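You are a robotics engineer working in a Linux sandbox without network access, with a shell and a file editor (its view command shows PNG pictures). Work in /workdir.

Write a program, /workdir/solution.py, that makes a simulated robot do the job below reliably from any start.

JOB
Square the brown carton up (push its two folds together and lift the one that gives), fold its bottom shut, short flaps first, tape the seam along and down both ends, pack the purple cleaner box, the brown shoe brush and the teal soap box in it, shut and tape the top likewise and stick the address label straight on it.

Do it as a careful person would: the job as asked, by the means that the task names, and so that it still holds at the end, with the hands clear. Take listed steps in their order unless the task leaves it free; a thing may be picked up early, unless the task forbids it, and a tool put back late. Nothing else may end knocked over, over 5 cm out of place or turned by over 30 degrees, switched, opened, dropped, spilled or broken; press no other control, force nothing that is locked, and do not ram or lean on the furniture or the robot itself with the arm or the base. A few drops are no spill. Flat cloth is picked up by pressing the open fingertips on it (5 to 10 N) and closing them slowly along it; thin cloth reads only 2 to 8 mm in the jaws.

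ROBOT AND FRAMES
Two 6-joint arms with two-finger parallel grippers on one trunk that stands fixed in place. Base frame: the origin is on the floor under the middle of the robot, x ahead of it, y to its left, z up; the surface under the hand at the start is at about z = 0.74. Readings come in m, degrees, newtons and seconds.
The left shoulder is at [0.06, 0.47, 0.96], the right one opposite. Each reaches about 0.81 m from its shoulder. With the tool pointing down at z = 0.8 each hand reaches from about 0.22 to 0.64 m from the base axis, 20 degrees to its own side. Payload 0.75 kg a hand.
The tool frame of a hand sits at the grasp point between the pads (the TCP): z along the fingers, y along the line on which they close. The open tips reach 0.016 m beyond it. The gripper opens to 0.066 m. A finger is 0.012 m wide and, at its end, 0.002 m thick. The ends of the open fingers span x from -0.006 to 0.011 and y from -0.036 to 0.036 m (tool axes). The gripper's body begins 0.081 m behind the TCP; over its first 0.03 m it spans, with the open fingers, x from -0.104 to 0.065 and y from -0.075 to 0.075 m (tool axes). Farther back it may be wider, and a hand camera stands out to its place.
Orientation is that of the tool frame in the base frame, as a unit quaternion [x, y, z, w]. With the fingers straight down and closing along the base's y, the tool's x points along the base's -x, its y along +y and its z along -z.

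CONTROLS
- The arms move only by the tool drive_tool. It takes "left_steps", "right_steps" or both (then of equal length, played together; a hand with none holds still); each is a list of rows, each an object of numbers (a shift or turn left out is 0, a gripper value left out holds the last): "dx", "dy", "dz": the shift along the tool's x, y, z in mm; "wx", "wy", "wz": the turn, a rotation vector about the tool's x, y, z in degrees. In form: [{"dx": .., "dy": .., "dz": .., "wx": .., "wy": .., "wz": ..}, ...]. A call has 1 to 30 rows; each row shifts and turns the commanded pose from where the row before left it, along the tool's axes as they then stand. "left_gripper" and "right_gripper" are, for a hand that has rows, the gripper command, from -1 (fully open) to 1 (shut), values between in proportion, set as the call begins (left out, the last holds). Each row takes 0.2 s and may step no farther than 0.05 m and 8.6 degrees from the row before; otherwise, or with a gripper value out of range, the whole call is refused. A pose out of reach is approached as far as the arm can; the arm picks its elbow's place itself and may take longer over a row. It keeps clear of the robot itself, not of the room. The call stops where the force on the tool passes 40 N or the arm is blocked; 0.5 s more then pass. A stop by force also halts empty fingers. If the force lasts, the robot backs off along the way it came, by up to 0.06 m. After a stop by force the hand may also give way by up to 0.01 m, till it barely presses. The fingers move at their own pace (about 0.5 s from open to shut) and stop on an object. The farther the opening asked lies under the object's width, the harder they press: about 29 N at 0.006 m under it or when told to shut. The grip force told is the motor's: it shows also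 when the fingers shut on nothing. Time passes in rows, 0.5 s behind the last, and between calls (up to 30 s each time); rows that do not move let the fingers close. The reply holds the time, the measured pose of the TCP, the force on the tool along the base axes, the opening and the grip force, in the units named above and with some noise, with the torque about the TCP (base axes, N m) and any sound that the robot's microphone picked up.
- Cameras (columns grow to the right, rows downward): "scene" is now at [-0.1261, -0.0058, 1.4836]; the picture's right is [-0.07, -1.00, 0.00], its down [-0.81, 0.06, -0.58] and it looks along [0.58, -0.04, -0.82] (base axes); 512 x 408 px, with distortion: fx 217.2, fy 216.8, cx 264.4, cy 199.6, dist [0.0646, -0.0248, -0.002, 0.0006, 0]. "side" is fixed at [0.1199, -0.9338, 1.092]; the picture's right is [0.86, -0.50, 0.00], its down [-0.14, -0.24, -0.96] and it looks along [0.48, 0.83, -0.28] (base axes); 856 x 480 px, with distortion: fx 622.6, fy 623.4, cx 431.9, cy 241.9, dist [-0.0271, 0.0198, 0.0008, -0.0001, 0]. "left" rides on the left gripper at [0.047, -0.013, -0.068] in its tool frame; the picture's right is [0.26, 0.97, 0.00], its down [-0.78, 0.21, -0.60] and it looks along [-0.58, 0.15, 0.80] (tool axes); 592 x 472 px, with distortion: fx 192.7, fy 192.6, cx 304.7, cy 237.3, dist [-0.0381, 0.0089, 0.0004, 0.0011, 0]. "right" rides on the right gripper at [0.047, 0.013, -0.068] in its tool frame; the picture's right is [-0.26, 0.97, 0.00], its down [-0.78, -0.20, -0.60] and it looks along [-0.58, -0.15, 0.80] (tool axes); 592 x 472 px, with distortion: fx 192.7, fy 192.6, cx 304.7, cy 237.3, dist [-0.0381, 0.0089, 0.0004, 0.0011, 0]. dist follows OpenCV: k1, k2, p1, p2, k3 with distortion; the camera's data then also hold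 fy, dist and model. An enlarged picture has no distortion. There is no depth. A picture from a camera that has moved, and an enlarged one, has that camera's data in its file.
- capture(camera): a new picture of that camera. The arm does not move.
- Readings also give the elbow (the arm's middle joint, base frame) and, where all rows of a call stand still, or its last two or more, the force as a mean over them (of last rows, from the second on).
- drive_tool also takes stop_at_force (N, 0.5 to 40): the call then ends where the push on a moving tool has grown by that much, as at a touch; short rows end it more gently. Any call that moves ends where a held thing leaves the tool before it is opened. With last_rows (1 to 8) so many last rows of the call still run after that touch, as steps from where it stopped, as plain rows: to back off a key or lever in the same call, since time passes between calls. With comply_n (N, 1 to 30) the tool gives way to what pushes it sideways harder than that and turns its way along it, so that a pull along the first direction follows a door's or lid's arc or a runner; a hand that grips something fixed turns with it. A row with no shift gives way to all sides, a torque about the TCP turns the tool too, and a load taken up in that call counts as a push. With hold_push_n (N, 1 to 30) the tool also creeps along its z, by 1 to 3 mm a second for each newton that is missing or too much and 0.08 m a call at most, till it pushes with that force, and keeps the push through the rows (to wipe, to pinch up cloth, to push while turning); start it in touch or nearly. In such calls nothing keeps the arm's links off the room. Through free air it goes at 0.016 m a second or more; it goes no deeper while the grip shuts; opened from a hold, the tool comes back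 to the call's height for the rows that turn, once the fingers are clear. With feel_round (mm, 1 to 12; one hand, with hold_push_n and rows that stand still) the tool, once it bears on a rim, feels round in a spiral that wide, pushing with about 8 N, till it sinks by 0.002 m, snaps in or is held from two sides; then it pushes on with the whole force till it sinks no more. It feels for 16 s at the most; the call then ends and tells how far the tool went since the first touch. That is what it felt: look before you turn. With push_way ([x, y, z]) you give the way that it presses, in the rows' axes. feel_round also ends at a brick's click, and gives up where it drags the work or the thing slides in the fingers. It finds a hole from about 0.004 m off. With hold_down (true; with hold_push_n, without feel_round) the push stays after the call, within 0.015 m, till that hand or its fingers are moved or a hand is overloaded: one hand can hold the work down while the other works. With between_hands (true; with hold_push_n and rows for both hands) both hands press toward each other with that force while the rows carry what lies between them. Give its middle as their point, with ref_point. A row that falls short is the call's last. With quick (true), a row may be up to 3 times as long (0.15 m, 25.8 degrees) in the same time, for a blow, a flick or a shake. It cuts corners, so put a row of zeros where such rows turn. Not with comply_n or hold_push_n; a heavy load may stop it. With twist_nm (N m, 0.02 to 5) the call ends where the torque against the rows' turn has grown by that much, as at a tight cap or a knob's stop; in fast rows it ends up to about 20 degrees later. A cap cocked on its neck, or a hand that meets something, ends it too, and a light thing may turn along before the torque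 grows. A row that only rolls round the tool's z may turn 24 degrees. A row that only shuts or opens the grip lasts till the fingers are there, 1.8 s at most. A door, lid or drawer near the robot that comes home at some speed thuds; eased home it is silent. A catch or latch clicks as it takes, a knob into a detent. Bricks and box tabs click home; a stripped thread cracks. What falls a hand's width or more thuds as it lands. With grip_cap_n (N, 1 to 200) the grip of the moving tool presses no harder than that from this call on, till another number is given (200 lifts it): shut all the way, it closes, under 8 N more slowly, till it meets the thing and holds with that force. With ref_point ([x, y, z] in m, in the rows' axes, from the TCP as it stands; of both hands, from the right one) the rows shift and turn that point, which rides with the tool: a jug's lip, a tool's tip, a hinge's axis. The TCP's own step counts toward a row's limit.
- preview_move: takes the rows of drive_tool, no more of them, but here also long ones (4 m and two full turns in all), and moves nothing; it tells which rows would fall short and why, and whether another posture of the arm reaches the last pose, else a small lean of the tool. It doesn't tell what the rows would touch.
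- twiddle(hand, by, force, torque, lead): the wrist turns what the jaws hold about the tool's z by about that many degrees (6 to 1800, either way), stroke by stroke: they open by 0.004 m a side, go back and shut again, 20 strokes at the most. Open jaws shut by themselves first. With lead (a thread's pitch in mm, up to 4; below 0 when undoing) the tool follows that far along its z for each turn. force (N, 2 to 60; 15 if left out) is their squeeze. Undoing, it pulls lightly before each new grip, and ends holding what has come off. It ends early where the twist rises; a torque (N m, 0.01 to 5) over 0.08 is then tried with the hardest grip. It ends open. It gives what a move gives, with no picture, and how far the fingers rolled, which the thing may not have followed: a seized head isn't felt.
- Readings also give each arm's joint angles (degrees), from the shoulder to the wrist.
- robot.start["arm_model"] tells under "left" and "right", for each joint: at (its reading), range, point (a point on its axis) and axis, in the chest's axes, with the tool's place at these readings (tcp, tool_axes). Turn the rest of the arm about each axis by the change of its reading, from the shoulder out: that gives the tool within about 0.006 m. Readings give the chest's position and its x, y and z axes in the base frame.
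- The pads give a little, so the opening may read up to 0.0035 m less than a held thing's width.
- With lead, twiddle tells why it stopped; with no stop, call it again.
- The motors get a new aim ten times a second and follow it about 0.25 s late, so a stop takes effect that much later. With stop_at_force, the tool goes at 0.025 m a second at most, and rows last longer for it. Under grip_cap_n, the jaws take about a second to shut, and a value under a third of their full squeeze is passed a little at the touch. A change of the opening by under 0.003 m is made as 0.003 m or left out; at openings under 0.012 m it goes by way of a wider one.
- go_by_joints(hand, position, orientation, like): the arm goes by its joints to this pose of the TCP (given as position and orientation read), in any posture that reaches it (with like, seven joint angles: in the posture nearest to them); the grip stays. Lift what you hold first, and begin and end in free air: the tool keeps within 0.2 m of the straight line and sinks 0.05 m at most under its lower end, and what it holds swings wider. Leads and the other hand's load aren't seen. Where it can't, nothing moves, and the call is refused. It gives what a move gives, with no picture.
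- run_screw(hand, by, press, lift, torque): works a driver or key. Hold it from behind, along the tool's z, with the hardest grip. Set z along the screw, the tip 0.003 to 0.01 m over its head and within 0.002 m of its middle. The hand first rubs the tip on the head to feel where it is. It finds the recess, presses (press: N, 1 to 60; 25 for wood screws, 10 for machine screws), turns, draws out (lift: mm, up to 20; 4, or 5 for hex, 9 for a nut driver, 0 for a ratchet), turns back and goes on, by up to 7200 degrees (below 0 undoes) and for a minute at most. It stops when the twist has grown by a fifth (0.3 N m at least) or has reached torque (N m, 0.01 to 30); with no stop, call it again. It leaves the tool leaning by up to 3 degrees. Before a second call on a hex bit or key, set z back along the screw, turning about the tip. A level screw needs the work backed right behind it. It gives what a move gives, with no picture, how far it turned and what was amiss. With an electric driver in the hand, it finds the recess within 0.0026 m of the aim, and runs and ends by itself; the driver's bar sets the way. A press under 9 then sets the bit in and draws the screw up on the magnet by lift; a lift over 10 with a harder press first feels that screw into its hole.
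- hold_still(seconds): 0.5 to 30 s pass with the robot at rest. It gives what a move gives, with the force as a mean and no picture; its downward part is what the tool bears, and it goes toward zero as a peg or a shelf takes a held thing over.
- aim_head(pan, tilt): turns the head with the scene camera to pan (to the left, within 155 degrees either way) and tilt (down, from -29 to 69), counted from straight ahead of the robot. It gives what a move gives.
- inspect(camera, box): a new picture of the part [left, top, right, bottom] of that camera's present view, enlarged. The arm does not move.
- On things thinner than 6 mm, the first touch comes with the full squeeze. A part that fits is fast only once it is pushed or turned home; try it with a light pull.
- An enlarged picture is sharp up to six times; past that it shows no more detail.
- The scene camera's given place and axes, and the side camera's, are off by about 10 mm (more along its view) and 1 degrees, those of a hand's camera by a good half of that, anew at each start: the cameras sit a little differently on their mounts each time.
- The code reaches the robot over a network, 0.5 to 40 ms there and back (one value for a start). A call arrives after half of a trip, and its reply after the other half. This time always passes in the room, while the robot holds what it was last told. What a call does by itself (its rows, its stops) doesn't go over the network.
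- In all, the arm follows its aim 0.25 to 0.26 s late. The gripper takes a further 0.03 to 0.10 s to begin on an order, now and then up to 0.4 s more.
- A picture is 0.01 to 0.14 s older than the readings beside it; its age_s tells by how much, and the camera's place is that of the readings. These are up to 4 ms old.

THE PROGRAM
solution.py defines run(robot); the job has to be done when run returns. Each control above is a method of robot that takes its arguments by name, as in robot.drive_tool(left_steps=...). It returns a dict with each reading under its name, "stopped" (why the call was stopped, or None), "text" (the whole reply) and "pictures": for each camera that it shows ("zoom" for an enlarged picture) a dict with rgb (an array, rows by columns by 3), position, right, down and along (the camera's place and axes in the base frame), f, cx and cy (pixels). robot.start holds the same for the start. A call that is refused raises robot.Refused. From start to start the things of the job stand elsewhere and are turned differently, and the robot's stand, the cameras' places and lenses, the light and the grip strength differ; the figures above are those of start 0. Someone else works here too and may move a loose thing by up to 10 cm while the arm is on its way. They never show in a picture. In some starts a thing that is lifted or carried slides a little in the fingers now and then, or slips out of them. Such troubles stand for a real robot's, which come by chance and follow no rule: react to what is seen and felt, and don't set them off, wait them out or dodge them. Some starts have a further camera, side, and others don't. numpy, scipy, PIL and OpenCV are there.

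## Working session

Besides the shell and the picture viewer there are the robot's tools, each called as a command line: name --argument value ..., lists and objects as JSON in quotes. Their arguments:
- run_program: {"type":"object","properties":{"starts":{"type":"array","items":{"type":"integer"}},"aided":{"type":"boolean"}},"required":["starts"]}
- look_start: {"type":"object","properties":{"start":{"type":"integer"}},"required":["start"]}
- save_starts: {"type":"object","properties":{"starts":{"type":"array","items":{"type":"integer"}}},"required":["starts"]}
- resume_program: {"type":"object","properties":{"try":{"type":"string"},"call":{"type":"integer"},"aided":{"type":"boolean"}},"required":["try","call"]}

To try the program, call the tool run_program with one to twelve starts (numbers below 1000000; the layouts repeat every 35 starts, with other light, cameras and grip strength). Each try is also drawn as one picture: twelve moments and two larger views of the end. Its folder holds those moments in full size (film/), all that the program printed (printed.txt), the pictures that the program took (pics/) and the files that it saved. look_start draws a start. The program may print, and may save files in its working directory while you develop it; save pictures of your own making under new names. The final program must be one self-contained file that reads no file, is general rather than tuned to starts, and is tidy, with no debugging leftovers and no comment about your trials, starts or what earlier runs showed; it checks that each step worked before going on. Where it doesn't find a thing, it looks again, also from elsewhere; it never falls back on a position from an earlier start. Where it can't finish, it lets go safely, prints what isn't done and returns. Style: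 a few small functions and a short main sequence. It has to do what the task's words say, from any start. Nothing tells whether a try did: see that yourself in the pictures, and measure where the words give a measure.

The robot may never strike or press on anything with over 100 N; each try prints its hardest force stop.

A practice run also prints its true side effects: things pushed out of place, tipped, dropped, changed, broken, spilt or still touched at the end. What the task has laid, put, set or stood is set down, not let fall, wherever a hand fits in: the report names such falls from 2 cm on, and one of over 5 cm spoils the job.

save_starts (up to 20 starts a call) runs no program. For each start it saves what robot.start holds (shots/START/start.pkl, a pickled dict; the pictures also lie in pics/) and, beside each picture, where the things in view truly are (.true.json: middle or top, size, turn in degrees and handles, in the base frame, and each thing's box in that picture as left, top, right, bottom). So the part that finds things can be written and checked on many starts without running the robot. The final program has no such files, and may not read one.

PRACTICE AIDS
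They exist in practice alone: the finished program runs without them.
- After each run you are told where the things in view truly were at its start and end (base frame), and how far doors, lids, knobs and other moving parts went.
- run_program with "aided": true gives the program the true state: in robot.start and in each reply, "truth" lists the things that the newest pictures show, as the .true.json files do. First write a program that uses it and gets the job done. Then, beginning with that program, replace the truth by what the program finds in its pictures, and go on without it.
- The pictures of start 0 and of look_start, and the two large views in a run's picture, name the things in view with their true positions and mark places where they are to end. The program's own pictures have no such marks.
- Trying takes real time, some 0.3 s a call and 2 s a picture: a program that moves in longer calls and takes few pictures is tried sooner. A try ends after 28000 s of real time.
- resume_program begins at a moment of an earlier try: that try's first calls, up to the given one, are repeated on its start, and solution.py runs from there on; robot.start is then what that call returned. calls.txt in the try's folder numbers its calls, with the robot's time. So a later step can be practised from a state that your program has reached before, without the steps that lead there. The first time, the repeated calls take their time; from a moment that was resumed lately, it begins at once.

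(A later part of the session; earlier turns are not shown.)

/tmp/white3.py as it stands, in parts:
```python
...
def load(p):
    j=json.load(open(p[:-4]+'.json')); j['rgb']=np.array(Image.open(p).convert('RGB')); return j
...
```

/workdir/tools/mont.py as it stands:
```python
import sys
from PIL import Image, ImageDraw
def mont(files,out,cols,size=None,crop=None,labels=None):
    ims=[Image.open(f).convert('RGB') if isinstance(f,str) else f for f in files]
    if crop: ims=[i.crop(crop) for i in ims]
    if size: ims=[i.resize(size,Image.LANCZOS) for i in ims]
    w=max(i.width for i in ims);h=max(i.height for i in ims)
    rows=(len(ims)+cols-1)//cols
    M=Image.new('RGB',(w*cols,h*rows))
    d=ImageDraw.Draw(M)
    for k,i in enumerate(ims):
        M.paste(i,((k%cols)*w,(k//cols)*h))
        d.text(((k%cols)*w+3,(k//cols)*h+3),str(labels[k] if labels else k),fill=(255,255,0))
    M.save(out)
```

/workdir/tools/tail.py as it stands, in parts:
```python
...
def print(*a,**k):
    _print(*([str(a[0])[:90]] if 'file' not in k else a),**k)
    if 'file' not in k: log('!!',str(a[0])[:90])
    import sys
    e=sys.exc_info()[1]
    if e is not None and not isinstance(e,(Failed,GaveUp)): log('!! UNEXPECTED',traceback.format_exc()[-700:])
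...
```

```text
truly, parts that move: brown carton front bottom flap turns from 90 (shut) to 0 (open) degrees: 0 at the start, -0.9 to 90.7 on the way, 90 at the end; brown carton back bottom flap turns from 90 (shut) to 0 (open) degrees: 0 at the start, -1 to 90.9 on the way, 90 at the end; brown carton left bottom flap turns from 90 (shut) to 0 (open) degrees: 0 at the start, -8.3 to 158.9 on the way, 89.7 at the end; brown carton right bottom flap turns from 90 (shut) to 0 (open) degrees: -0 at the start, -10.7 to 158.8 on the way, 89.7 at the end; brown carton back wall turns from 90 (shut) to 0 (open) degrees: 178 at the start, 45 to 178 on the way, 91 at the end; brown carton left wall turns from 90 (shut) to 0 (open) degrees: 2 at the start, 2 to 135 on the way, 89 at the end; brown carton right wall turns from 90 (shut) to 0 (open) degrees: 2 at the start, 2 to 135 on the way, 89 at the end; brown carton front top flap turns from 90 (shut) to 0 (open) degrees: 0 at the start, -91.4 to 90.3 on the way, 89.5 at the end

start 2203: the program ran to its end; ended at 970 s after 687 calls; force stops 0; side effects: none; picture: runs/112_start2203/film.png
truly, at the start (base frame, m): brown carton middle [0.447, -0.13, 0.742], turned -105.0 degrees; purple cleaner box middle [0.278, 0.151, 0.761], turned 89.0 degrees; brown carton inside top [0.409, -0.119, 0.818], turned -105.0 degrees; brown shoe brush middle [0.383, 0.138, 0.756], turned -79.0 degrees; teal soap box middle [0.453, 0.07, 0.754], turned -95.0 degrees; address label middle [0.536, 0.08, 0.815], turned -90.0 degrees; label feeder middle [0.574, 0.08, 0.777], turned -90.0 degrees; brown carton front bottom flap middle [0.366, -0.108, 0.742], turned to 0.0 degrees (shut 90.0, open 0.0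); brown carton left bottom flap middle [0.379, -0.075, 0.748], turned to 0.0 degrees (shut 90.0, open 0.0); brown carton back bottom flap middle [0.328, -0.253, 0.751], turned to 0.0 degrees (shut 90.0, open 0.0); brown carton left wall middle [0.456, -0.096, 0.748], turned to 2.0 degrees (shut 90.0, open 0.0); brown carton back wall middle [0.409, -0.274, 0.751], turned to 178.0 degrees (shut 90.0, open 0.0); brown carton right bottom flap middle [0.323, -0.288, 0.744], turned to -0.0 degrees (shut 90.0, open 0.0); folded teal t-shirt middle [0.428, 0.413, 0.771], turned -89.0 degrees; brown carton left top flap middle [0.534, -0.116, 0.748], turned to 0.0 degrees (shut 90.0, open 0.0); brown carton front top flap middle [0.528, -0.151, 0.742], turned to 0.0 degrees (shut 90.0, open 0.0)
truly, at the end (base frame, m): brown carton middle [0.428, -0.139, 0.787], turned 168.0 degrees; purple cleaner box middle [0.432, -0.107, 0.768], turned 168.0 degrees; brown carton inside top [0.444, -0.064, 0.748], turned 168.0 degrees; brown shoe brush middle [0.39, -0.037, 0.764], turned 167.0 degrees; teal soap box middle [0.501, -0.061, 0.761], turned -14.0 degrees; address label middle [0.438, -0.099, 0.835], turned -100.0 degrees; folded teal t-shirt middle [0.428, 0.413, 0.771], turned -89.0 degrees; folded teal t-shirt middle [0.431, 0.417, 0.75], turned -91.0 degrees; brown carton front top flap middle [0.436, -0.102, 0.833], turned to 89.8 degrees (shut 90.0, open 0.0); red tape gun middle [0.455, -0.517, 0.769], turned 9.0 degrees; brown carton right top flap middle [0.371, -0.048, 0.829], turned to 89.8 degrees (shut 90.0, open 0.0); brown carton back top flap middle [0.45, -0.026, 0.833], turned to 90.1 degrees (shut 90.0, open 0.0); brown carton back wall middle [0.458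, 0.011, 0.787], turned to 91.2 degrees (shut 90.0, open 0.0); brown carton right wall middle [0.334, -0.04, 0.787], turned to 88.8 degrees (shut 90.0, open 0.0); brown carton left top flap middle [0.515, -0.08, 0.829], turned to 89.8 degrees (shut 90.0, open 0.0); brown carton front bottom flap middle [0.436, -0.102, 0.742], turned to 90.0 degrees (shut 90.0, open 0.0)
truly, parts that move: brown carton front bottom flap turns from 90 (shut) to 0 (open) degrees: 0 at the start, -0.6 to 90.5 on the way, 90 at the end; brown carton left bottom flap turns from 90 (shut) to 0 (open) degrees: 0 at the start, -10.3 to 159 on the way, 89.7 at the end; brown carton back bottom flap turns from 90 (shut) to 0 (open) degrees: 0 at the start, -0.4 to 90.6 on the way, 90 at the end; brown carton left wall turns from 90 (shut) to 0 (open) degrees: 2 at the start, 2 to 135 on the way, 88.8 at the end; brown carton back wall turns from 90 (shut) to 0 (open) degrees: 178 at the start, 45 to 178 on the way, 91.2 at the end; brown carton right bottom flap turns from 90 (shut) to 0 (open) degrees: -0 at the start, -11.2 to 158.9 on the way, 89.7 at the end; brown carton left top flap turns from 90 (shut) to 0 (open) degrees: 0 at the start, 0 to 120.6 on the way, 89.8 at the end; brown carton front top flap turns from 90 (shut) to 0 (open) degrees: 0 at the start, -92 to 90.3 on the way, 89.8 at the end
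pack: stopped in row 7 (left hand): the held thing left the tool; the commanded pose is now the measured one

start 2204: the program ran to its end; ended at 904 s after 650 calls; force stops 0; side effects: none; picture: runs/112_start2204/film.png
truly, at the start (base frame, m): brown carton middle [0.395, -0.144, 0.742], turned -84.0 degrees; purple cleaner box middle [0.298, 0.086, 0.761], turned -78.0 degrees; brown carton inside top [0.356, -0.149, 0.818], turned -84.0 degrees; brown shoe brush middle [0.404, 0.103, 0.756], turned -91.0 degrees; teal soap box middle [0.474, 0.051, 0.754], turned -91.0 degrees; address label middle [0.563, -0.019, 0.815], turned -88.0 degrees; brown carton back bottom flap middle [0.328, -0.303, 0.751], turned to 0.0 degrees (shut 90.0, open 0.0); brown carton back wall middle [0.412, -0.293, 0.751], turned to 178.0 degrees (shut 90.0, open 0.0); brown carton front bottom flap middle [0.312, -0.154, 0.742], turned to 0.0 degrees (shut 90.0, open 0.0); brown carton left bottom flap middle [0.312, -0.118, 0.748], turned to 0.0 degrees (shut 90.0, open 0.0); brown carton left wall middle [0.391, -0.11, 0.748], turned to 2.0 degrees (shut 90.0, open 0.0); brown carton back top flap middle [0.495, -0.284, 0.751], turned to 0.0 degrees (shut 90.0, open 0.0); brown carton front top flap middle [0.478, -0.135, 0.742], turned to 0.0 degrees (shut 90.0, open 0.0); brown carton left top flap middle [0.47, -0.101, 0.748], turned to 0.0 degrees (shut 90.0, open 0.0); label feeder middle [0.601, -0.018, 0.777], turned -88.0 degrees; folded teal t-shirt middle [0.428, 0.413, 0.771], turned -89.0 degrees
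truly, at the end (base frame, m): brown carton middle [0.387, -0.172, 0.787], turned 160.0 degrees; purple cleaner box middle [0.4, -0.145, 0.768], turned -20.0 degrees; brown carton inside top [0.413, -0.1, 0.748], turned 160.0 degrees; brown shoe brush middle [0.375, -0.066, 0.764], turned -19.0 degrees; teal soap box middle [0.475, -0.105, 0.761], turned 160.0 degrees; address label middle [0.399, -0.136, 0.835], turned -108.0 degrees; brown carton front top flap middle [0.4, -0.136, 0.833], turned to 89.8 degrees (shut 90.0, open 0.0); folded teal t-shirt middle [0.428, 0.413, 0.771], turned -89.0 degrees; folded teal t-shirt middle [0.431, 0.417, 0.75], turned -91.0 degrees; brown carton right top flap middle [0.343, -0.074, 0.829], turned to 89.8 degrees (shut 90.0, open 0.0); red tape gun middle [0.44, -0.518, 0.769], turned 18.0 degrees; brown carton left top flap middle [0.482, -0.125, 0.829], turned to 89.8 degrees (shut 90.0, open 0.0); brown carton right wall middle [0.307, -0.062, 0.787], turned to 89.2 degrees (shut 90.0, open 0.0); brown carton back top flap middle [0.425, -0.063, 0.833], turned to 90.1 degrees (shut 90.0, open 0.0); brown carton front bottom flap middle [0.4, -0.136, 0.742], turned to 90.0 degrees (shut 90.0, open 0.0); brown carton right bottom flap middle [0.343, -0.074, 0.745], turned to 89.7 degrees (shut 90.0, open 0.0)
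truly, parts that move: brown carton back bottom flap turns from 90 (shut) to 0 (open) degrees: 0 at the start, -0.9 to 91.1 on the way, 90 at the end; brown carton back wall turns from 90 (shut) to 0 (open) degrees: 178 at the start, 45 to 178 on the way, 90.8 at the end; brown carton front bottom flap turns from 90 (shut) to 0 (open) degrees: 0 at the start, -0.2 to 91 on the way, 90 at the end; brown carton left bottom flap turns from 90 (shut) to 0 (open) degrees: 0 at the start, -8.4 to 159.2 on the way, 89.7 at the end; brown carton left wall turns from 90 (shut) to 0 (open) degrees: 2 at the start, 2 to 135 on the way, 89.2 at the end; brown carton back top flap turns from 90 (shut) to 0 (open) degrees: 0 at the start, -87.8 to 90.3 on the way, 90.1 at the end; brown carton front top flap turns from 90 (shut) to 0 (open) degrees: 0 at the start, -88.8 to 90.3 on the way, 89.8 at the end; brown carton left top flap turns from 90 (shut) to 0 (open) degrees: 0 at the start, 0 to 116.3 on the way, 89.8 at the end

start 2205: the program ran to its end; ended at 968 s after 691 calls; force stops 0; side effects: none; picture: runs/112_start2205/film.png
truly, at the start (base frame, m): brown carton middle [0.517, -0.204, 0.742], turned -77.0 degrees; purple cleaner box middle [0.281, -0.059, 0.761], turned -85.0 degrees; brown carton inside top [0.478, -0.213, 0.818], turned -77.0 degrees; brown shoe brush middle [0.365, 0.099, 0.756], turned -15.0 degrees; teal soap box middle [0.4, -0.028, 0.754], turned -51.0 degrees; address label middle [0.6, 0.016, 0.815], turned -89.0 degrees; brown carton front bottom flap middle [0.435, -0.223, 0.742], turned to 0.0 degrees (shut 90.0, open 0.0); brown carton back bottom flap middle [0.469, -0.369, 0.751], turned to 0.0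 degrees (shut 90.0, open 0.0); brown carton left bottom flap middle [0.431, -0.188, 0.748], turned to 0.0 degrees (shut 90.0, open 0.0); brown carton right bottom flap middle [0.481, -0.403, 0.744], turned to -0.0 degrees (shut 90.0, open 0.0); brown carton back wall middle [0.551, -0.35, 0.751], turned to 178.0 degrees (shut 90.0, open 0.0); brown carton left wall middle [0.509, -0.17, 0.748], turned to 2.0 degrees (shut 90.0, open 0.0); folded teal t-shirt middle [0.428, 0.363, 0.771], turned -89.0 degrees; label feeder middle [0.638, 0.016, 0.777], turned -89.0 degrees; folded teal t-shirt middle [0.431, 0.367, 0.75], turned -91.0 degrees; brown carton left top flap middle [0.587, -0.152, 0.748], turned to 0.0 degrees (shut 90.0, open 0.0)
truly, at the end (base frame, m): brown carton middle [0.405, -0.154, 0.787], turned 162.0 degrees; purple cleaner box middle [0.412, -0.127, 0.768], turned -17.0 degrees; brown carton inside top [0.429, -0.081, 0.748], turned 162.0 degrees; brown shoe brush middle [0.385, -0.05, 0.764], turned -19.0 degrees; teal soap box middle [0.486, -0.086, 0.761], turned -18.0 degrees; address label middle [0.418, -0.115, 0.835], turned -106.0 degrees; folded teal t-shirt middle [0.428, 0.363, 0.771], turned -89.0 degrees; folded teal t-shirt middle [0.431, 0.367, 0.75], turned -91.0 degrees; brown carton front top flap middle [0.417, -0.117, 0.833], turned to 89.5 degrees (shut 90.0, open 0.0); brown carton right top flap middle [0.358, -0.056, 0.829], turned to 89.8 degrees (shut 90.0, open 0.0); brown carton left top flap middle [0.497, -0.104, 0.829], turned to 89.8 degrees (shut 90.0, open 0.0); brown carton right wall middle [0.321, -0.045, 0.787], turned to 88.7 degrees (shut 90.0, open 0.0); brown carton front bottom flap middle [0.417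, -0.117, 0.742], turned to 90.0 degrees (shut 90.0, open 0.0); brown carton back top flap middle [0.438, -0.043, 0.833], turned to 90.2 degrees (shut 90.0, open 0.0); red tape gun middle [0.482, -0.579, 0.769], turned 8.0 degrees; brown carton back wall middle [0.45, -0.007, 0.787], turned to 91.3 degrees (shut 90.0, open 0.0)
truly, parts that move: brown carton front bottom flap turns from 90 (shut) to 0 (open) degrees: 0 at the start, -1.5 to 90.5 on the way, 90 at the end; brown carton back bottom flap turns from 90 (shut) to 0 (open) degrees: 0 at the start, -1.5 to 90.8 on the way, 90 at the end; brown carton left bottom flap turns from 90 (shut) to 0 (open) degrees: 0 at the start, -8.4 to 158.2 on the way, 89.7 at the end; brown carton right bottom flap turns from 90 (shut) to 0 (open) degrees: -0 at the start, -10.3 to 158.4 on the way, 89.7 at the end; brown carton back wall turns from 90 (shut) to 0 (open) degrees: 178 at the start, 45 to 178 on the way, 91.3 at the end; brown carton left wall turns from 90 (shut) to 0 (open) degrees: 2 at the start, 2 to 135 on the way, 88.7 at the end; brown carton left top flap turns from 90 (shut) to 0 (open) degrees: 0 at the start, 0 to 120.7 on the way, 89.8 at the end; brown carton front top flap turns from 90 (shut) to 0 (open) degrees: 0 at the start, -92.2 to 90.3 on the way, 89.5 at the end

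start 2206: the program ran to its end; ended at 977 s after 698 calls; force stops 0; side effects: none; picture: runs/112_start2206/film.png
truly, at the start (base frame, m): brown carton middle [0.447, -0.051, 0.742], turned -87.0 degrees; purple cleaner box middle [0.304, 0.179, 0.761], turned -91.0 degrees; brown carton inside top [0.408, -0.053, 0.818], turned -87.0 degrees; brown shoe brush middle [0.367, 0.182, 0.756], turned -89.0 degrees; teal soap box middle [0.458, 0.2, 0.754], turned -96.0 degrees; address label middle [0.563, 0.175, 0.815], turned -77.0 degrees; label feeder middle [0.6, 0.183, 0.777], turned -77.0 degrees; brown carton left bottom flap middle [0.366, -0.02, 0.748], turned to 0.0 degrees (shut 90.0, open 0.0); brown carton front bottom flap middle [0.364, -0.055, 0.742], turned to 0.0 degrees (shut 90.0, open 0.0); brown carton left wall middle [0.445, -0.016, 0.748], turned to 2.0 degrees (shut 90.0, open 0.0); brown carton back bottom flap middle [0.372, -0.205, 0.751], turned to 0.0 degrees (shut 90.0, open 0.0); brown carton left top flap middle [0.525, -0.011, 0.748], turned to 0.0 degrees (shut 90.0, open 0.0); brown carton back wall middle [0.456, -0.201, 0.751], turned to 178.0 degrees (shut 90.0, open 0.0); folded teal t-shirt middle [0.428, 0.513, 0.771], turned -89.0 degrees; brown carton front top flap middle [0.531, -0.046, 0.742], turned to 0.0 degrees (shut 90.0, open 0.0); folded teal t-shirt middle [0.431, 0.517, 0.75], turned -91.0 degrees
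truly, at the end (base frame, m): brown carton middle [0.4, -0.144, 0.787], turned 162.0 degrees; purple cleaner box middle [0.416, -0.116, 0.768], turned 165.0 degrees; brown carton inside top [0.423, -0.071, 0.748], turned 162.0 degrees; brown shoe brush middle [0.386, -0.043, 0.764], turned -18.0 degrees; teal soap box middle [0.487, -0.075, 0.761], turned -20.0 degrees; address label middle [0.413, -0.109, 0.835], turned -106.0 degrees; red tape gun middle [0.422, -0.379, 0.769], turned 23.0 degrees; brown carton front top flap middle [0.412, -0.107, 0.833], turned to 89.7 degrees (shut 90.0, open 0.0); yellow knob middle [0.313, -0.582, 0.75], turned 90.0 degrees; folded teal t-shirt middle [0.428, 0.513, 0.771], turned -89.0 degrees; brown carton right top flap middle [0.352, -0.048, 0.829], turned to 89.9 degrees (shut 90.0, open 0.0); red toe brush middle [0.404, -0.635, 0.786], turned -90.0 degrees; folded teal t-shirt middle [0.431, 0.517, 0.75], turned -91.0 degrees; brown carton left top flap middle [0.492, -0.093, 0.829], turned to 89.9 degrees (shut 90.0, open 0.0); brown carton back top flap middle [0.433, -0.033, 0.833], turned to 90.2 degrees (shut 90.0, open 0.0); brown carton right wall middle [0.316, -0.036, 0.787], turned to 89.0 degrees (shut 90.0, open 0.0)
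truly, parts that move: brown carton left bottom flap turns from 90 (shut) to 0 (open) degrees: 0 at the start, -11 to 158.8 on the way, 89.7 at the end; brown carton front bottom flap turns from 90 (shut) to 0 (open) degrees: 0 at the start, -0.8 to 90.7 on the way, 90 at the end; brown carton left wall turns from 90 (shut) to 0 (open) degrees: 2 at the start, 2 to 135 on the way, 89 at the end; brown carton back bottom flap turns from 90 (shut) to 0 (open) degrees: 0 at the start, -0.6 to 91 on the way, 90 at the end; brown carton left top flap turns from 90 (shut) to 0 (open) degrees: 0 at the start, 0 to 117.7 on the way, 89.9 at the end; brown carton back wall turns from 90 (shut) to 0 (open) degrees: 178 at the start, 45 to 178 on the way, 91 at the end; brown carton front top flap turns from 90 (shut) to 0 (open) degrees: 0 at the start, -89 to 90.3 on the way, 89.7 at the end; brown carton back top flap turns from 90 (shut) to 0 (open) degrees: 0 at the start, -84.3 to 90.3 on the way, 90.2 at the end
square_up: the carton is not square

start 2207: the program ran to its end; ended at 1021 s after 753 calls; force stops 0; side effects: none; picture: runs/112_start2207/film.png
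truly, at the start (base frame, m): brown carton middle [0.441, -0.065, 0.742], turned -88.0 degrees; purple cleaner box middle [0.305, 0.14, 0.761], turned 95.0 degrees; brown carton inside top [0.401, -0.066, 0.818], turned -88.0 degrees; brown shoe brush middle [0.37, 0.12, 0.756], turned -86.0 degrees; teal soap box middle [0.449, 0.149, 0.754], turned -88.0 degrees; address label middle [0.518, 0.157, 0.815], turned -93.0 degrees; label feeder middle [0.556, 0.155, 0.777], turned -93.0 degrees; brown carton left bottom flap middle [0.36, -0.032, 0.748], turned to 0.0 degrees (shut 90.0, open 0.0); brown carton front bottom flap middle [0.357, -0.067, 0.742], turned to 0.0 degrees (shut 90.0, open 0.0); brown carton back bottom flap middle [0.361, -0.217, 0.751], turned to 0.0 degrees (shut 90.0, open 0.0); folded teal t-shirt middle [0.428, 0.463, 0.771], turned -89.0 degrees; brown carton left wall middle [0.44, -0.029, 0.748], turned to 2.0 degrees (shut 90.0, open 0.0); folded teal t-shirt middle [0.431, 0.467, 0.75], turned -91.0 degrees; brown carton right bottom flap middle [0.366, -0.252, 0.744], turned to -0.0 degrees (shut 90.0, open 0.0); brown carton left top flap middle [0.52, -0.027, 0.748], turned to 0.0 degrees (shut 90.0, open 0.0); brown carton back wall middle [0.445, -0.214, 0.751], turned to 178.0 degrees (shut 90.0, open 0.0)
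truly, at the end (base frame, m): brown carton middle [0.416, -0.158, 0.787], turned 168.0 degrees; purple cleaner box middle [0.422, -0.129, 0.768], turned 169.0 degrees; brown carton inside top [0.432, -0.083, 0.748], turned 168.0 degrees; brown shoe brush middle [0.389, -0.059, 0.764], turned -14.0 degrees; teal soap box middle [0.485, -0.079, 0.761], turned -11.0 degrees; address label middle [0.423, -0.117, 0.836], turned -101.0 degrees; brown carton front top flap middle [0.424, -0.12, 0.833], turned to 89.8 degrees (shut 90.0, open 0.0); folded teal t-shirt middle [0.428, 0.463, 0.771], turned -89.0 degrees; red tape gun middle [0.486, -0.403, 0.769], turned 18.0 degrees; brown carton right top flap middle [0.359, -0.067, 0.829], turned to 89.7 degrees (shut 90.0, open 0.0); folded teal t-shirt middle [0.431, 0.467, 0.75], turned -91.0 degrees; brown carton right wall middle [0.321, -0.059, 0.787], turned to 89.0 degrees (shut 90.0, open 0.0); yellow knob middle [0.313, -0.632, 0.75], turned 90.0 degrees; label feeder middle [0.556, 0.155, 0.777], turned -93.0 degrees; brown carton left top flap middle [0.503, -0.098, 0.829], turned to 89.7 degrees (shut 90.0, open 0.0); brown carton front bottom flap middle [0.424, -0.12, 0.742], turned to 90.0 degrees (shut 90.0, open 0.0)
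truly, parts that move: brown carton left bottom flap turns from 90 (shut) to 0 (open) degrees: 0 at the start, -8.8 to 157.9 on the way, 89.7 at the end; brown carton front bottom flap turns from 90 (shut) to 0 (open) degrees: 0 at the start, -1.9 to 90.5 on the way, 90 at the end; brown carton back bottom flap turns from 90 (shut) to 0 (open) degrees: 0 at the start, -1.5 to 90.5 on the way, 90 at the end; brown carton left wall turns from 90 (shut) to 0 (open) degrees: 2 at the start, 2 to 135 on the way, 89 at the end; brown carton right bottom flap turns from 90 (shut) to 0 (open) degrees: -0 at the start, -8.4 to 158.9 on the way, 89.7 at the end; brown carton left top flap turns from 90 (shut) to 0 (open) degrees: 0 at the start, 0 to 120.6 on the way, 89.7 at the end; brown carton back wall turns from 90 (shut) to 0 (open) degrees: 178 at the start, 45 to 178 on the way, 91 at the end; brown carton right wall turns from 90 (shut) to 0 (open) degrees: 2 at the start, 2 to 135 on the way, 89 at the end
park: the fingertips feel nothing

start 2208: the program ran to its end; ended at 941 s after 665 calls; force stops 0; side effects: none; picture: runs/112_start2208/film.png
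truly, at the start (base frame, m): brown carton middle [0.418, -0.168, 0.742], turned -69.0 degrees; purple cleaner box middle [0.286, 0.036, 0.761], turned -91.0 degrees; brown carton inside top [0.381, -0.182, 0.818], turned -69.0 degrees; brown shoe brush middle [0.378, 0.028, 0.756], turned -91.0 degrees; teal soap box middle [0.455, 0.03, 0.754], turned -2.0 degrees; address label middle [0.546, 0.045, 0.815], turned -80.0 degrees; brown carton back bottom flap middle [0.393, -0.338, 0.751], turned to 0.0 degrees (shut 90.0, open 0.0); brown carton back wall middle [0.471, -0.308, 0.751], turned to 178.0 degrees (shut 90.0, open 0.0); brown carton right bottom flap middle [0.409, -0.369, 0.744], turned to -0.0 degrees (shut 90.0, open 0.0); brown carton right wall middle [0.484, -0.341, 0.744], turned to 2.0 degrees (shut 90.0, open 0.0); brown carton front bottom flap middle [0.339, -0.198, 0.742], turned to 0.0 degrees (shut 90.0, open 0.0); brown carton back top flap middle [0.55, -0.278, 0.751], turned to 0.0 degrees (shut 90.0, open 0.0); brown carton left bottom flap middle [0.331, -0.164, 0.748], turned to 0.0 degrees (shut 90.0, open 0.0); brown carton right top flap middle [0.558, -0.312, 0.744], turned to -0.0 degrees (shut 90.0, open 0.0); brown carton left wall middle [0.405, -0.135, 0.748], turned to 2.0 degrees (shut 90.0, open 0.0); brown carton left top flap middle [0.48, -0.106, 0.748], turned to 0.0 degrees (shut 90.0, open 0.0)
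truly, at the end (base frame, m): brown carton middle [0.407, -0.161, 0.787], turned 167.0 degrees; purple cleaner box middle [0.414, -0.136, 0.768], turned -13.0 degrees; brown carton inside top [0.425, -0.087, 0.748], turned 167.0 degrees; brown shoe brush middle [0.377, -0.06, 0.764], turned -15.0 degrees; teal soap box middle [0.476, -0.083, 0.761], turned -15.0 degrees; address label middle [0.419, -0.125, 0.836], turned -102.0 degrees; folded teal t-shirt middle [0.428, 0.363, 0.771], turned -89.0 degrees; folded teal t-shirt middle [0.431, 0.367, 0.75], turned -91.0 degrees; brown carton front top flap middle [0.416, -0.124, 0.833], turned to 89.8 degrees (shut 90.0, open 0.0); brown carton right top flap middle [0.352, -0.069, 0.829], turned to 89.8 degrees (shut 90.0, open 0.0); red tape gun middle [0.438, -0.535, 0.769], turned 5.0 degrees; brown carton right wall middle [0.315, -0.06, 0.787], turned to 88.9 degrees (shut 90.0, open 0.0); brown carton left top flap middle [0.495, -0.104, 0.829], turned to 89.8 degrees (shut 90.0, open 0.0); brown carton front bottom flap middle [0.416, -0.124, 0.742], turned to 90.0 degrees (shut 90.0, open 0.0); brown carton back top flap middle [0.431, -0.048, 0.833], turned to 90.1 degrees (shut 90.0, open 0.0); brown carton back wall middle [0.44, -0.011, 0.787], turned to 91.1 degrees (shut 90.0, open 0.0)
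truly, parts that move: brown carton back bottom flap turns from 90 (shut) to 0 (open) degrees: 0 at the start, -0.4 to 90.5 on the way, 90 at the end; brown carton back wall turns from 90 (shut) to 0 (open) degrees: 178 at the start, 45 to 178 on the way, 91.1 at the end; brown carton right bottom flap turns from 90 (shut) to 0 (open) degrees: -0 at the start, -9.4 to 158.4 on the way, 89.7 at the end; brown carton right wall turns from 90 (shut) to 0 (open) degrees: 2 at the start, 2 to 135 on the way, 88.9 at the end; brown carton front bottom flap turns from 90 (shut) to 0 (open) degrees: 0 at the start, -1.3 to 90.5 on the way, 90 at the end; brown carton back top flap turns from 90 (shut) to 0 (open) degrees: 0 at the start, -85.3 to 90.3 on the way, 90.1 at the end; brown carton left bottom flap turns from 90 (shut) to 0 (open) degrees: 0 at the start, -8.1 to 159 on the way, 89.7 at the end; brown carton right top flap turns from 90 (shut) to 0 (open) degrees: -0 at the start, -0 to 115.3 on the way, 89.8 at the end
park: stopped in row 6 (left hand): the held thing left the tool; the commanded pose is now the measured one

start 2209: the program ran to its end; ended at 1274 s after 913 calls; force stops 0; side effects: none; picture: runs/112_start2209/film.png
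truly, at the start (base frame, m): purple cleaner box middle [0.288, 0.049, 0.761], turned -88.0 degrees; brown carton inside top [0.404, -0.172, 0.818], turned -88.0 degrees; brown shoe brush middle [0.443, 0.05, 0.756], turned -116.0 degrees; teal soap box middle [0.404, 0.187, 0.754], turned 155.0 degrees; address label middle [0.551, 0.049, 0.815], turned -108.0 degrees; brown carton front bottom flap middle [0.36, -0.174, 0.742], turned to 0.0 degrees (shut 90.0, open 0.0); brown carton back bottom flap middle [0.365, -0.324, 0.751], turned to 0.0 degrees (shut 90.0, open 0.0); brown carton left bottom flap middle [0.363, -0.138, 0.748], turned to 0.0 degrees (shut 90.0, open 0.0); brown carton back wall middle [0.449, -0.321, 0.751], turned to 178.0 degrees (shut 90.0, open 0.0); brown carton left wall middle [0.443, -0.136, 0.748], turned to 2.0 degrees (shut 90.0, open 0.0); brown carton front top flap middle [0.528, -0.169, 0.742], turned to 0.0 degrees (shut 90.0, open 0.0); brown carton left top flap middle [0.523, -0.134, 0.748], turned to 0.0 degrees (shut 90.0, open 0.0); brown carton back top flap middle [0.532, -0.318, 0.751], turned to 0.0 degrees (shut 90.0, open 0.0); label feeder middle [0.587, 0.037, 0.777], turned -108.0 degrees; red tape gun middle [0.529, -0.526, 0.769], turned 2.0 degrees; carton leaflet middle [0.807, -0.256, 0.873], turned -88.0 degrees
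truly, at the end (base frame, m): brown carton middle [0.417, -0.145, 0.787], turned 168.0 degrees; purple cleaner box middle [0.427, -0.117, 0.768], turned -13.0 degrees; brown carton inside top [0.433, -0.07, 0.748], turned 168.0 degrees; brown shoe brush middle [0.395, -0.042, 0.764], turned -12.0 degrees; teal soap box middle [0.492, -0.065, 0.761], turned 170.0 degrees; address label middle [0.426, -0.106, 0.835], turned -101.0 degrees; folded teal t-shirt middle [0.428, 0.413, 0.771], turned -89.0 degrees; folded teal t-shirt middle [0.431, 0.417, 0.75], turned -91.0 degrees; brown carton front top flap middle [0.425, -0.108, 0.833], turned to 89.6 degrees (shut 90.0, open 0.0); brown carton right top flap middle [0.36, -0.054, 0.829], turned to 89.7 degrees (shut 90.0, open 0.0); brown carton right wall middle [0.323, -0.046, 0.787], turned to 89.2 degrees (shut 90.0, open 0.0); brown carton back top flap middle [0.439, -0.032, 0.833], turned to 89.9 degrees (shut 90.0, open 0.0); brown carton back wall middle [0.447, 0.006, 0.787], turned to 90.8 degrees (shut 90.0, open 0.0); brown carton left top flap middle [0.504, -0.086, 0.829], turned to 89.7 degrees (shut 90.0, open 0.0); brown carton front bottom flap middle [0.425, -0.108, 0.742], turned to 89.9 degrees (shut 90.0, open 0.0); red tape gun middle [0.528, -0.531, 0.769], turned 4.0 degrees
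truly, parts that move: brown carton front bottom flap turns from 90 (shut) to 0 (open) degrees: 0 at the start, -1.1 to 91 on the way, 89.9 at the end; brown carton back bottom flap turns from 90 (shut) to 0 (open) degrees: 0 at the start, -0.6 to 91.3 on the way, 90 at the end; brown carton left bottom flap turns from 90 (shut) to 0 (open) degrees: 0 at the start, -8.2 to 159 on the way, 89.7 at the end; brown carton back wall turns from 90 (shut) to 0 (open) degrees: 178 at the start, 45 to 178 on the way, 90.8 at the end; brown carton left wall turns from 90 (shut) to 0 (open) degrees: 2 at the start, 2 to 135 on the way, 89.2 at the end; brown carton front top flap turns from 90 (shut) to 0 (open) degrees: 0 at the start, -91.4 to 90.3 on the way, 89.6 at the end; brown carton left top flap turns from 90 (shut) to 0 (open) degrees: 0 at the start, 0 to 120.6 on the way, 89.7 at the end; brown carton back top flap turns from 90 (shut) to 0 (open) degrees: 0 at the start, -86.8 to 90.3 on the way, 89.9 at the end
park: the jaws did not close on the thing
seal_bottom: tape is missing on the seam
seal_top: tape is missing on the near end

start 2210: the program ran to its end; ended at 426 s after 316 calls; force stops 0; side effects: none; picture: runs/112_start2210/film.png
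truly, at the start (base frame, m): brown carton middle [0.474, -0.001, 0.742], turned -88.0 degrees; purple cleaner box middle [0.288, 0.168, 0.761], turned -93.0 degrees; brown carton inside top [0.434, -0.002, 0.818], turned -88.0 degrees; brown shoe brush middle [0.436, 0.203, 0.756], turned -80.0 degrees; teal soap box middle [0.297, 0.042, 0.754], turned -168.0 degrees; address label middle [0.595, 0.175, 0.815], turned -94.0 degrees; brown carton back bottom flap middle [0.394, -0.153, 0.751], turned to 0.0 degrees (shut 90.0, open 0.0); brown carton back wall middle [0.478, -0.151, 0.751], turned to 178.0 degrees (shut 90.0, open 0.0); brown carton front bottom flap middle [0.39, -0.003, 0.742], turned to 0.0 degrees (shut 90.0, open 0.0); brown carton left bottom flap middle [0.393, 0.032, 0.748], turned to 0.0 degrees (shut 90.0, open 0.0); brown carton left wall middle [0.473, 0.034, 0.748], turned to 2.0 degrees (shut 90.0, open 0.0); brown carton back top flap middle [0.561, -0.149, 0.751], turned to 0.0 degrees (shut 90.0, open 0.0); label feeder middle [0.633, 0.172, 0.777], turned -94.0 degrees; brown carton left top flap middle [0.553, 0.036, 0.748], turned to 0.0 degrees (shut 90.0, open 0.0); red tape gun middle [0.424, -0.369, 0.769], turned -7.0 degrees; brown carton front top flap middle [0.557, 0.001, 0.742], turned to 0.0 degrees (shut 90.0, open 0.0)
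truly, at the end (base frame, m): brown carton middle [0.324, -0.125, 0.861], turned -23.0 degrees; purple cleaner box middle [0.482, 0.315, 0.761], turned 1.0 degrees; brown carton inside top [0.354, -0.054, 0.901], turned -23.0 degrees; brown shoe brush middle [0.28, 0.663, 0.756], turned 91.0 degrees; teal soap box middle [0.395, 0.702, 0.754], turned -179.0 degrees; address label middle [0.595, 0.175, 0.815], turned -94.0 degrees; red tape gun middle [0.437, -0.289, 0.827], turned -113.0 degrees; brown carton front bottom flap middle [0.336, -0.097, 0.93], turned to 52.6 degrees (shut 90.0, open 0.0); brown carton back bottom flap middle [0.378, -0.015, 0.93], turned to 53.6 degrees (shut 90.0, open 0.0); brown carton right bottom flap middle [0.426, -0.083, 0.899], turned to 96.6 degrees (shut 90.0, open 0.0); brown carton left bottom flap middle [0.288, -0.029, 0.899], turned to 95.8 degrees (shut 90.0, open 0.0); brown carton back wall middle [0.39, 0.014, 0.861], turned to 92.6 degrees (shut 90.0, open 0.0); brown carton left wall middle [0.254, -0.012, 0.861], turned to 87.4 degrees (shut 90.0, open 0.0); brown carton front top flap middle [0.324, -0.126, 0.778], turned to -0.5 degrees (shut 90.0, open 0.0); brown carton right wall middle [0.46, -0.099, 0.861], turned to 87.4 degrees (shut 90.0, open 0.0); yellow knob middle [0.313, -0.582, 0.75], turned 90.0 degrees
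truly, parts that move: brown carton back bottom flap turns from 90 (shut) to 0 (open) degrees: 0 at the start, -1.5 to 90.8 on the way, 53.6 at the end; brown carton back wall turns from 90 (shut) to 0 (open) degrees: 178 at the start, 45 to 178 on the way, 92.6 at the end; brown carton front bottom flap turns from 90 (shut) to 0 (open) degrees: 0 at the start, -1.4 to 90.6 on the way, 52.6 at the end; brown carton left bottom flap turns from 90 (shut) to 0 (open) degrees: 0 at the start, -11.7 to 158.4 on the way, 95.8 at the end; brown carton left wall turns from 90 (shut) to 0 (open) degrees: 2 at the start, 2 to 135 on the way, 87.4 at the end; brown carton back top flap turns from 90 (shut) to 0 (open) degrees: 0 at the start, 0 to 11.7 on the way, 1.3 at the end; brown carton left top flap turns from 90 (shut) to 0 (open) degrees: 0 at the start, 0 to 0 on the way, -0 at the end; brown carton front top flap turns from 90 (shut) to 0 (open) degrees: 0 at the start, -4.9 to 1.3 on the way, -0.5 at the end
park: stopped in row 6 (left hand): the held thing left the tool; the commanded pose is now the measured one
park: the jaws did not close on the thing
park: stopped in row 7 (left hand): the held thing left the tool; the commanded pose is now the measured one
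seal_bottom: stopped in row 14 (right hand): the held thing left the tool; the commanded pose is now the measured one
seal_bottom: the tape gun is not to be seen
seal_bottom: the tape gun is not to be seen
seal_bottom: the tape gun is not to be seen
seal_bottom: the tape gun is not to be seen
seal_bottom: the tape gun is not to be seen
Not done: shut and tape the bottom; turn it over; open the top; pack the cleaner box; pack the shoe brush; pack the soap box; fold the short top flaps; shut and tape the top; take the label; stick it on; press it down

start 2211: the program ran to its end; ended at 1144 s after 815 calls; force stops 5, the hardest at 40 N; side effects: none; picture: runs/112_start2211/film.png
truly, at the start (base frame, m): brown carton middle [0.504, -0.121, 0.742], turned -90.0 degrees; purple cleaner box middle [0.422, 0.077, 0.761], turned 90.0 degrees; brown carton inside top [0.464, -0.121, 0.818], turned -90.0 degrees; brown shoe brush middle [0.489, 0.113, 0.756], turned -91.0 degrees; teal soap box middle [0.555, 0.1, 0.754], turned -94.0 degrees; address label middle [0.619, 0.081, 0.815], turned -90.0 degrees; brown carton left bottom flap middle [0.424, -0.086, 0.748], turned to 0.0 degrees (shut 90.0, open 0.0); brown carton front bottom flap middle [0.42, -0.121, 0.742], turned to 0.0 degrees (shut 90.0, open 0.0); brown carton back bottom flap middle [0.419, -0.271, 0.751], turned to 0.0 degrees (shut 90.0, open 0.0); brown carton left wall middle [0.504, -0.086, 0.748], turned to 2.0 degrees (shut 90.0, open 0.0); brown carton right bottom flap middle [0.423, -0.306, 0.744], turned to -0.0 degrees (shut 90.0, open 0.0); brown carton back wall middle [0.503, -0.271, 0.751], turned to 178.0 degrees (shut 90.0, open 0.0); brown carton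 left top flap middle [0.584, -0.087, 0.748], turned to 0.0 degrees (shut 90.0, open 0.0); brown carton front top flap middle [0.588, -0.122, 0.742], turned to 0.0 degrees (shut 90.0, open 0.0); brown carton back top flap middle [0.587, -0.272, 0.751], turned to 0.0 degrees (shut 90.0, open 0.0); folded teal t-shirt middle [0.528, 0.413, 0.771], turned -89.0 degrees
truly, at the end (base frame, m): brown carton middle [0.425, -0.08, 0.787], turned 163.0 degrees; purple cleaner box middle [0.431, -0.045, 0.768], turned 165.0 degrees; brown carton inside top [0.447, -0.007, 0.748], turned 163.0 degrees; brown shoe brush middle [0.407, 0.023, 0.764], turned -16.0 degrees; teal soap box middle [0.502, -0.004, 0.782], turned -13.0 degrees; address label middle [0.435, -0.042, 0.836], turned -105.0 degrees; brown carton right top flap middle [0.375, 0.015, 0.829], turned to 89.7 degrees (shut 90.0, open 0.0); brown carton right wall middle [0.339, 0.026, 0.787], turned to 89.1 degrees (shut 90.0, open 0.0); brown carton back top flap middle [0.456, 0.031, 0.833], turned to 89.6 degrees (shut 90.0, open 0.0); brown carton back wall middle [0.467, 0.068, 0.787], turned to 90.9 degrees (shut 90.0, open 0.0); folded teal t-shirt middle [0.528, 0.413, 0.771], turned -89.0 degrees; brown carton right bottom flap middle [0.375, 0.015, 0.745], turned to 89.7 degrees (shut 90.0, open 0.0); folded teal t-shirt middle [0.531, 0.417, 0.75], turned -91.0 degrees; brown carton front top flap middle [0.436, -0.044, 0.833], turned to 89.4 degrees (shut 90.0, open 0.0); brown carton back bottom flap middle [0.456, 0.031, 0.742], turned to 90.0 degrees (shut 90.0, open 0.0); red tape gun middle [0.583, -0.502, 0.769], turned 26.0 degrees
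truly, parts that move: brown carton left bottom flap turns from 90 (shut) to 0 (open) degrees: 0 at the start, -6 to 158.9 on the way, 89.7 at the end; brown carton front bottom flap turns from 90 (shut) to 0 (open) degrees: 0 at the start, -0.6 to 90.7 on the way, 90 at the end; brown carton back bottom flap turns from 90 (shut) to 0 (open) degrees: 0 at the start, -0.2 to 91 on the way, 90 at the end; brown carton left wall turns from 90 (shut) to 0 (open) degrees: 2 at the start, 2 to 135 on the way, 89.1 at the end; brown carton right bottom flap turns from 90 (shut) to 0 (open) degrees: -0 at the start, -7.8 to 159 on the way, 89.7 at the end; brown carton back wall turns from 90 (shut) to 0 (open) degrees: 178 at the start, 45 to 178 on the way, 90.9 at the end; brown carton left top flap turns from 90 (shut) to 0 (open) degrees: 0 at the start, 0 to 98.1 on the way, 89.7 at the end; brown carton front top flap turns from 90 (shut) to 0 (open) degrees: 0 at the start, -86.6 to 90.3 on the way, 89.4 at the end
stand_up: a pose is out of reach
pack: stopped in row 7 (left hand): the held thing left the tool; the commanded pose is now the measured one
seal_top: the tape gun is held up
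While letting go: stopped in row 29 (right hand): the force on the tool passed its limit at 40 N (the readings are from after the stop); the commanded pose is now the measured one
```

```bash
cd /workdir; cp solution.py solution_112.py; ls runs/112_start2211 runs/112_start2211/film; tail -n 5 runs/112_start2211/calls.txt | cut -c1-200; ls runs/112_start2211/pics | tail -n 12; cat tools/v.py
```

```text
runs/112_start2211:
calls.txt
film
film.png
pics
printed.txt
solution.py

runs/112_start2211/film:
00_0s.png
01_32s.png
02_84s.png
03_121s.png
04_169s.png
05_259s.png
06_405s.png
07_556s.png
08_685s.png
09_807s.png
10_996s.png
11_1144s.png
811 1137.7 s drive_tool
812 1139.0 s drive_tool
813 1139.9 s drive_tool
814 1141.8 s go_by_joints
815 1143.6 s go_by_joints
837_zoom.json
837_zoom.png
838_zoom.json
838_zoom.png
842_zoom.json
842_zoom.png
850_zoom.json
850_zoom.png
853_zoom.json
853_zoom.png
868_zoom.json
868_zoom.png
"""v.py RUN [kind] [idx list] [cols] [scale] -> view/m1.png"""
import sys,glob; sys.path.insert(0,'/workdir/tools')
from mont import mont
from PIL import Image
run=sorted(glob.glob("/workdir/runs/*"))[-1] if sys.argv[1]=="last" else sorted(glob.glob(f"/workdir/runs/{int(sys.argv[1]):03d}_*"))[0] if sys.argv[1].isdigit() else sys.argv[1]
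kind=sys.argv[2] if len(sys.argv)>2 else 'zoom'
f=sorted(glob.glob(f'{run}/film/*.png')) if kind=='film' else sorted(glob.glob(f'{run}/pics/*{kind}.png')) if not kind.startswith('/') else sorted(glob.glob(f'{run}{kind}'))
idx=eval(sys.argv[3]) if len(sys.argv)>3 and sys.argv[3]!='-' else range(len(f))
f=[f[i] for i in idx if -len(f)<=i<len(f)]
cols=int(sys.argv[4]) if len(sys.argv)>4 else 3
sc=float(sys.argv[5]) if len(sys.argv)>5 else .7
ims=[Image.open(x).convert('RGB') for x in f]; ims=[i.resize((int(i.width*sc),int(i.height*sc)),Image.LANCZOS) for i in ims]
mont(ims,'/workdir/view/m1.png',cols,labels=[x.split('/')[-1][:-4] for x in f]); print(len(f),run)
```

View /workdir/runs/112_start2210/film.png

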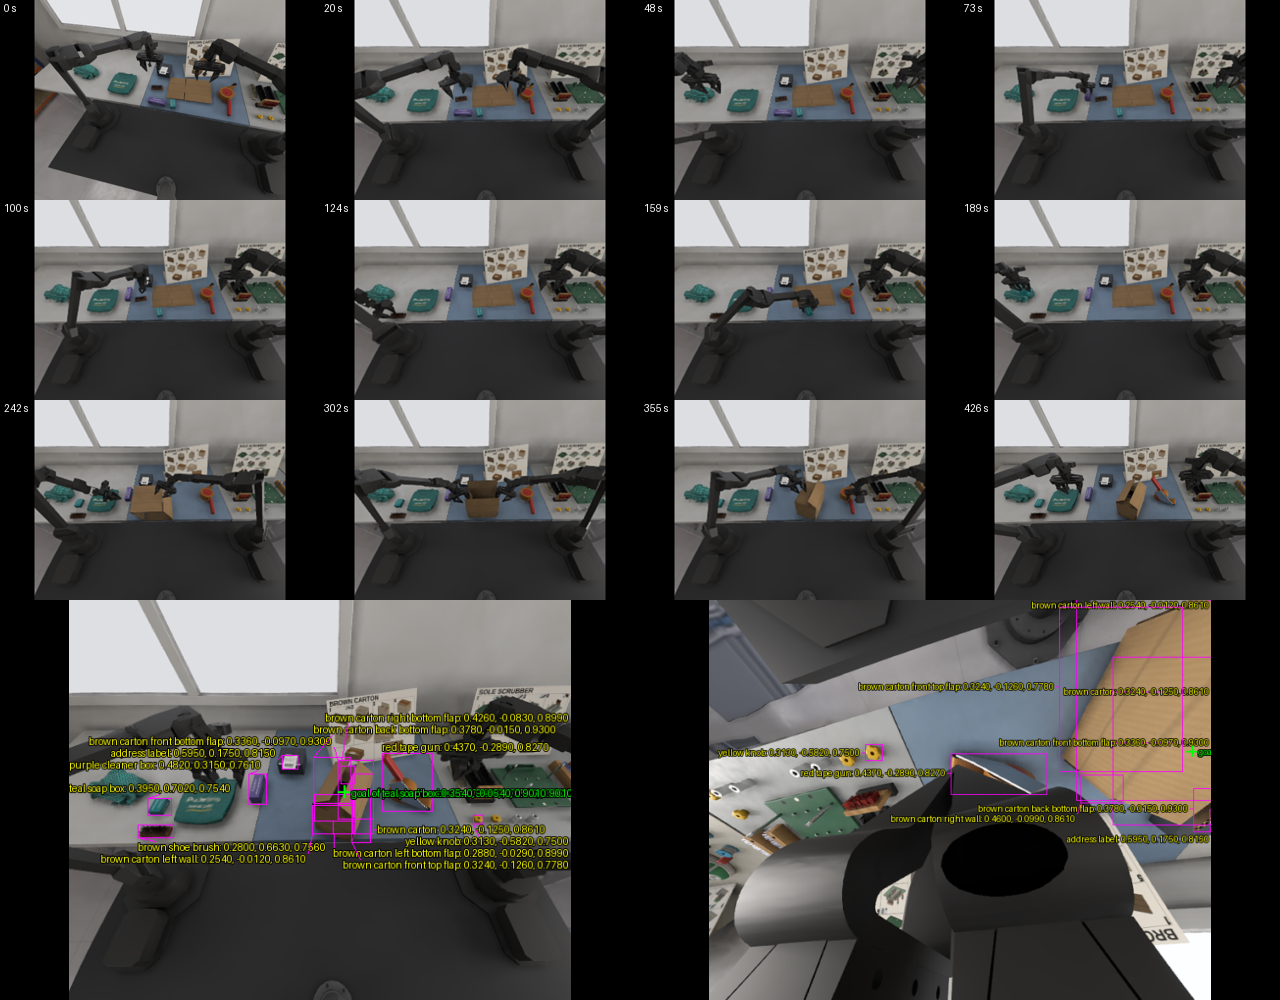

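View /workdir/runs/112_start2211/film.png

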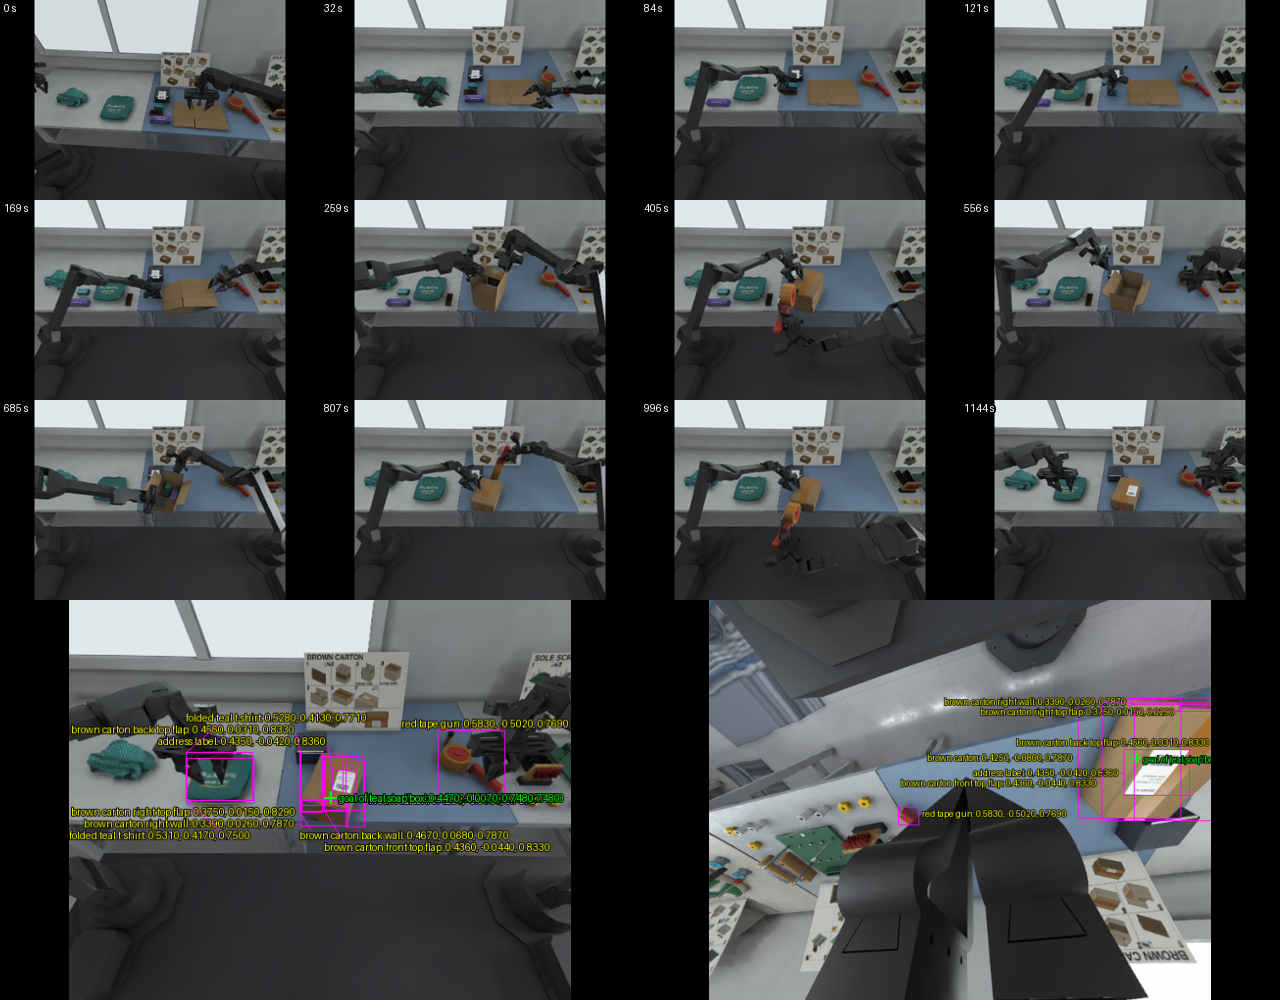

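```bash
cd /workdir; cat runs/112_start2200/pics/$(ls runs/112_start2200/pics | grep right.json | tail -n 1) | head -c 500; echo; cat > /tmp/ver.py <<'E'
import glob,json,sys
import numpy as np
from PIL import Image, ImageDraw
def rows(start):
    d=f'/workdir/runs/112_start{start}/pics'
    out=[]
    for j in sorted(glob.glob(d+'/*_right.json'),key=lambda s:int(s.split('/')[-1].split('_')[0])):
        c=json.load(open(j)); n=int(j.split('/')[-1].split('_')[0])
        p=np.array(c['position']); a=np.array(c['along'])
        if p[0]>.52 and a[0]<-.3 and p[2]<1.02 and -.3<p[1]<.05: out.append((n,p.round(2),a.round(2)))
    return out
for s in range(2200,2212):
    print(s,[(n,float(p[0]),float(p[2])) for n,p,a in rows(s)])
E
python /tmp/ver.py
```

```text
{"position": [0.6144, -0.1663, 0.9147], "right": [-0.5144, -0.8454, -0.1437], "down": [-0.8116, 0.426, 0.3997], "along": [-0.2767, 0.3223, -0.9053], "f": 192.7, "cx": 304.7, "cy": 237.3, "fy": 192.6, "dist": [-0.0381, 0.0089, 0.0004, 0.0011, 0], "model": "radial", "age_s": 0.017}
2200 [(381, 0.58, 0.99)]
2201 []
2202 []
2203 []
2204 [(367, 0.55, 0.99), (662, 0.61, 0.92)]
2205 [(403, 0.56, 0.98)]
2206 [(392, 0.55, 0.99)]
2207 []
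2208 [(379, 0.55, 0.99)]
2209 [(426, 0.55, 0.98), (511, 0.55, 0.99)]
2210 []
2211 []
```

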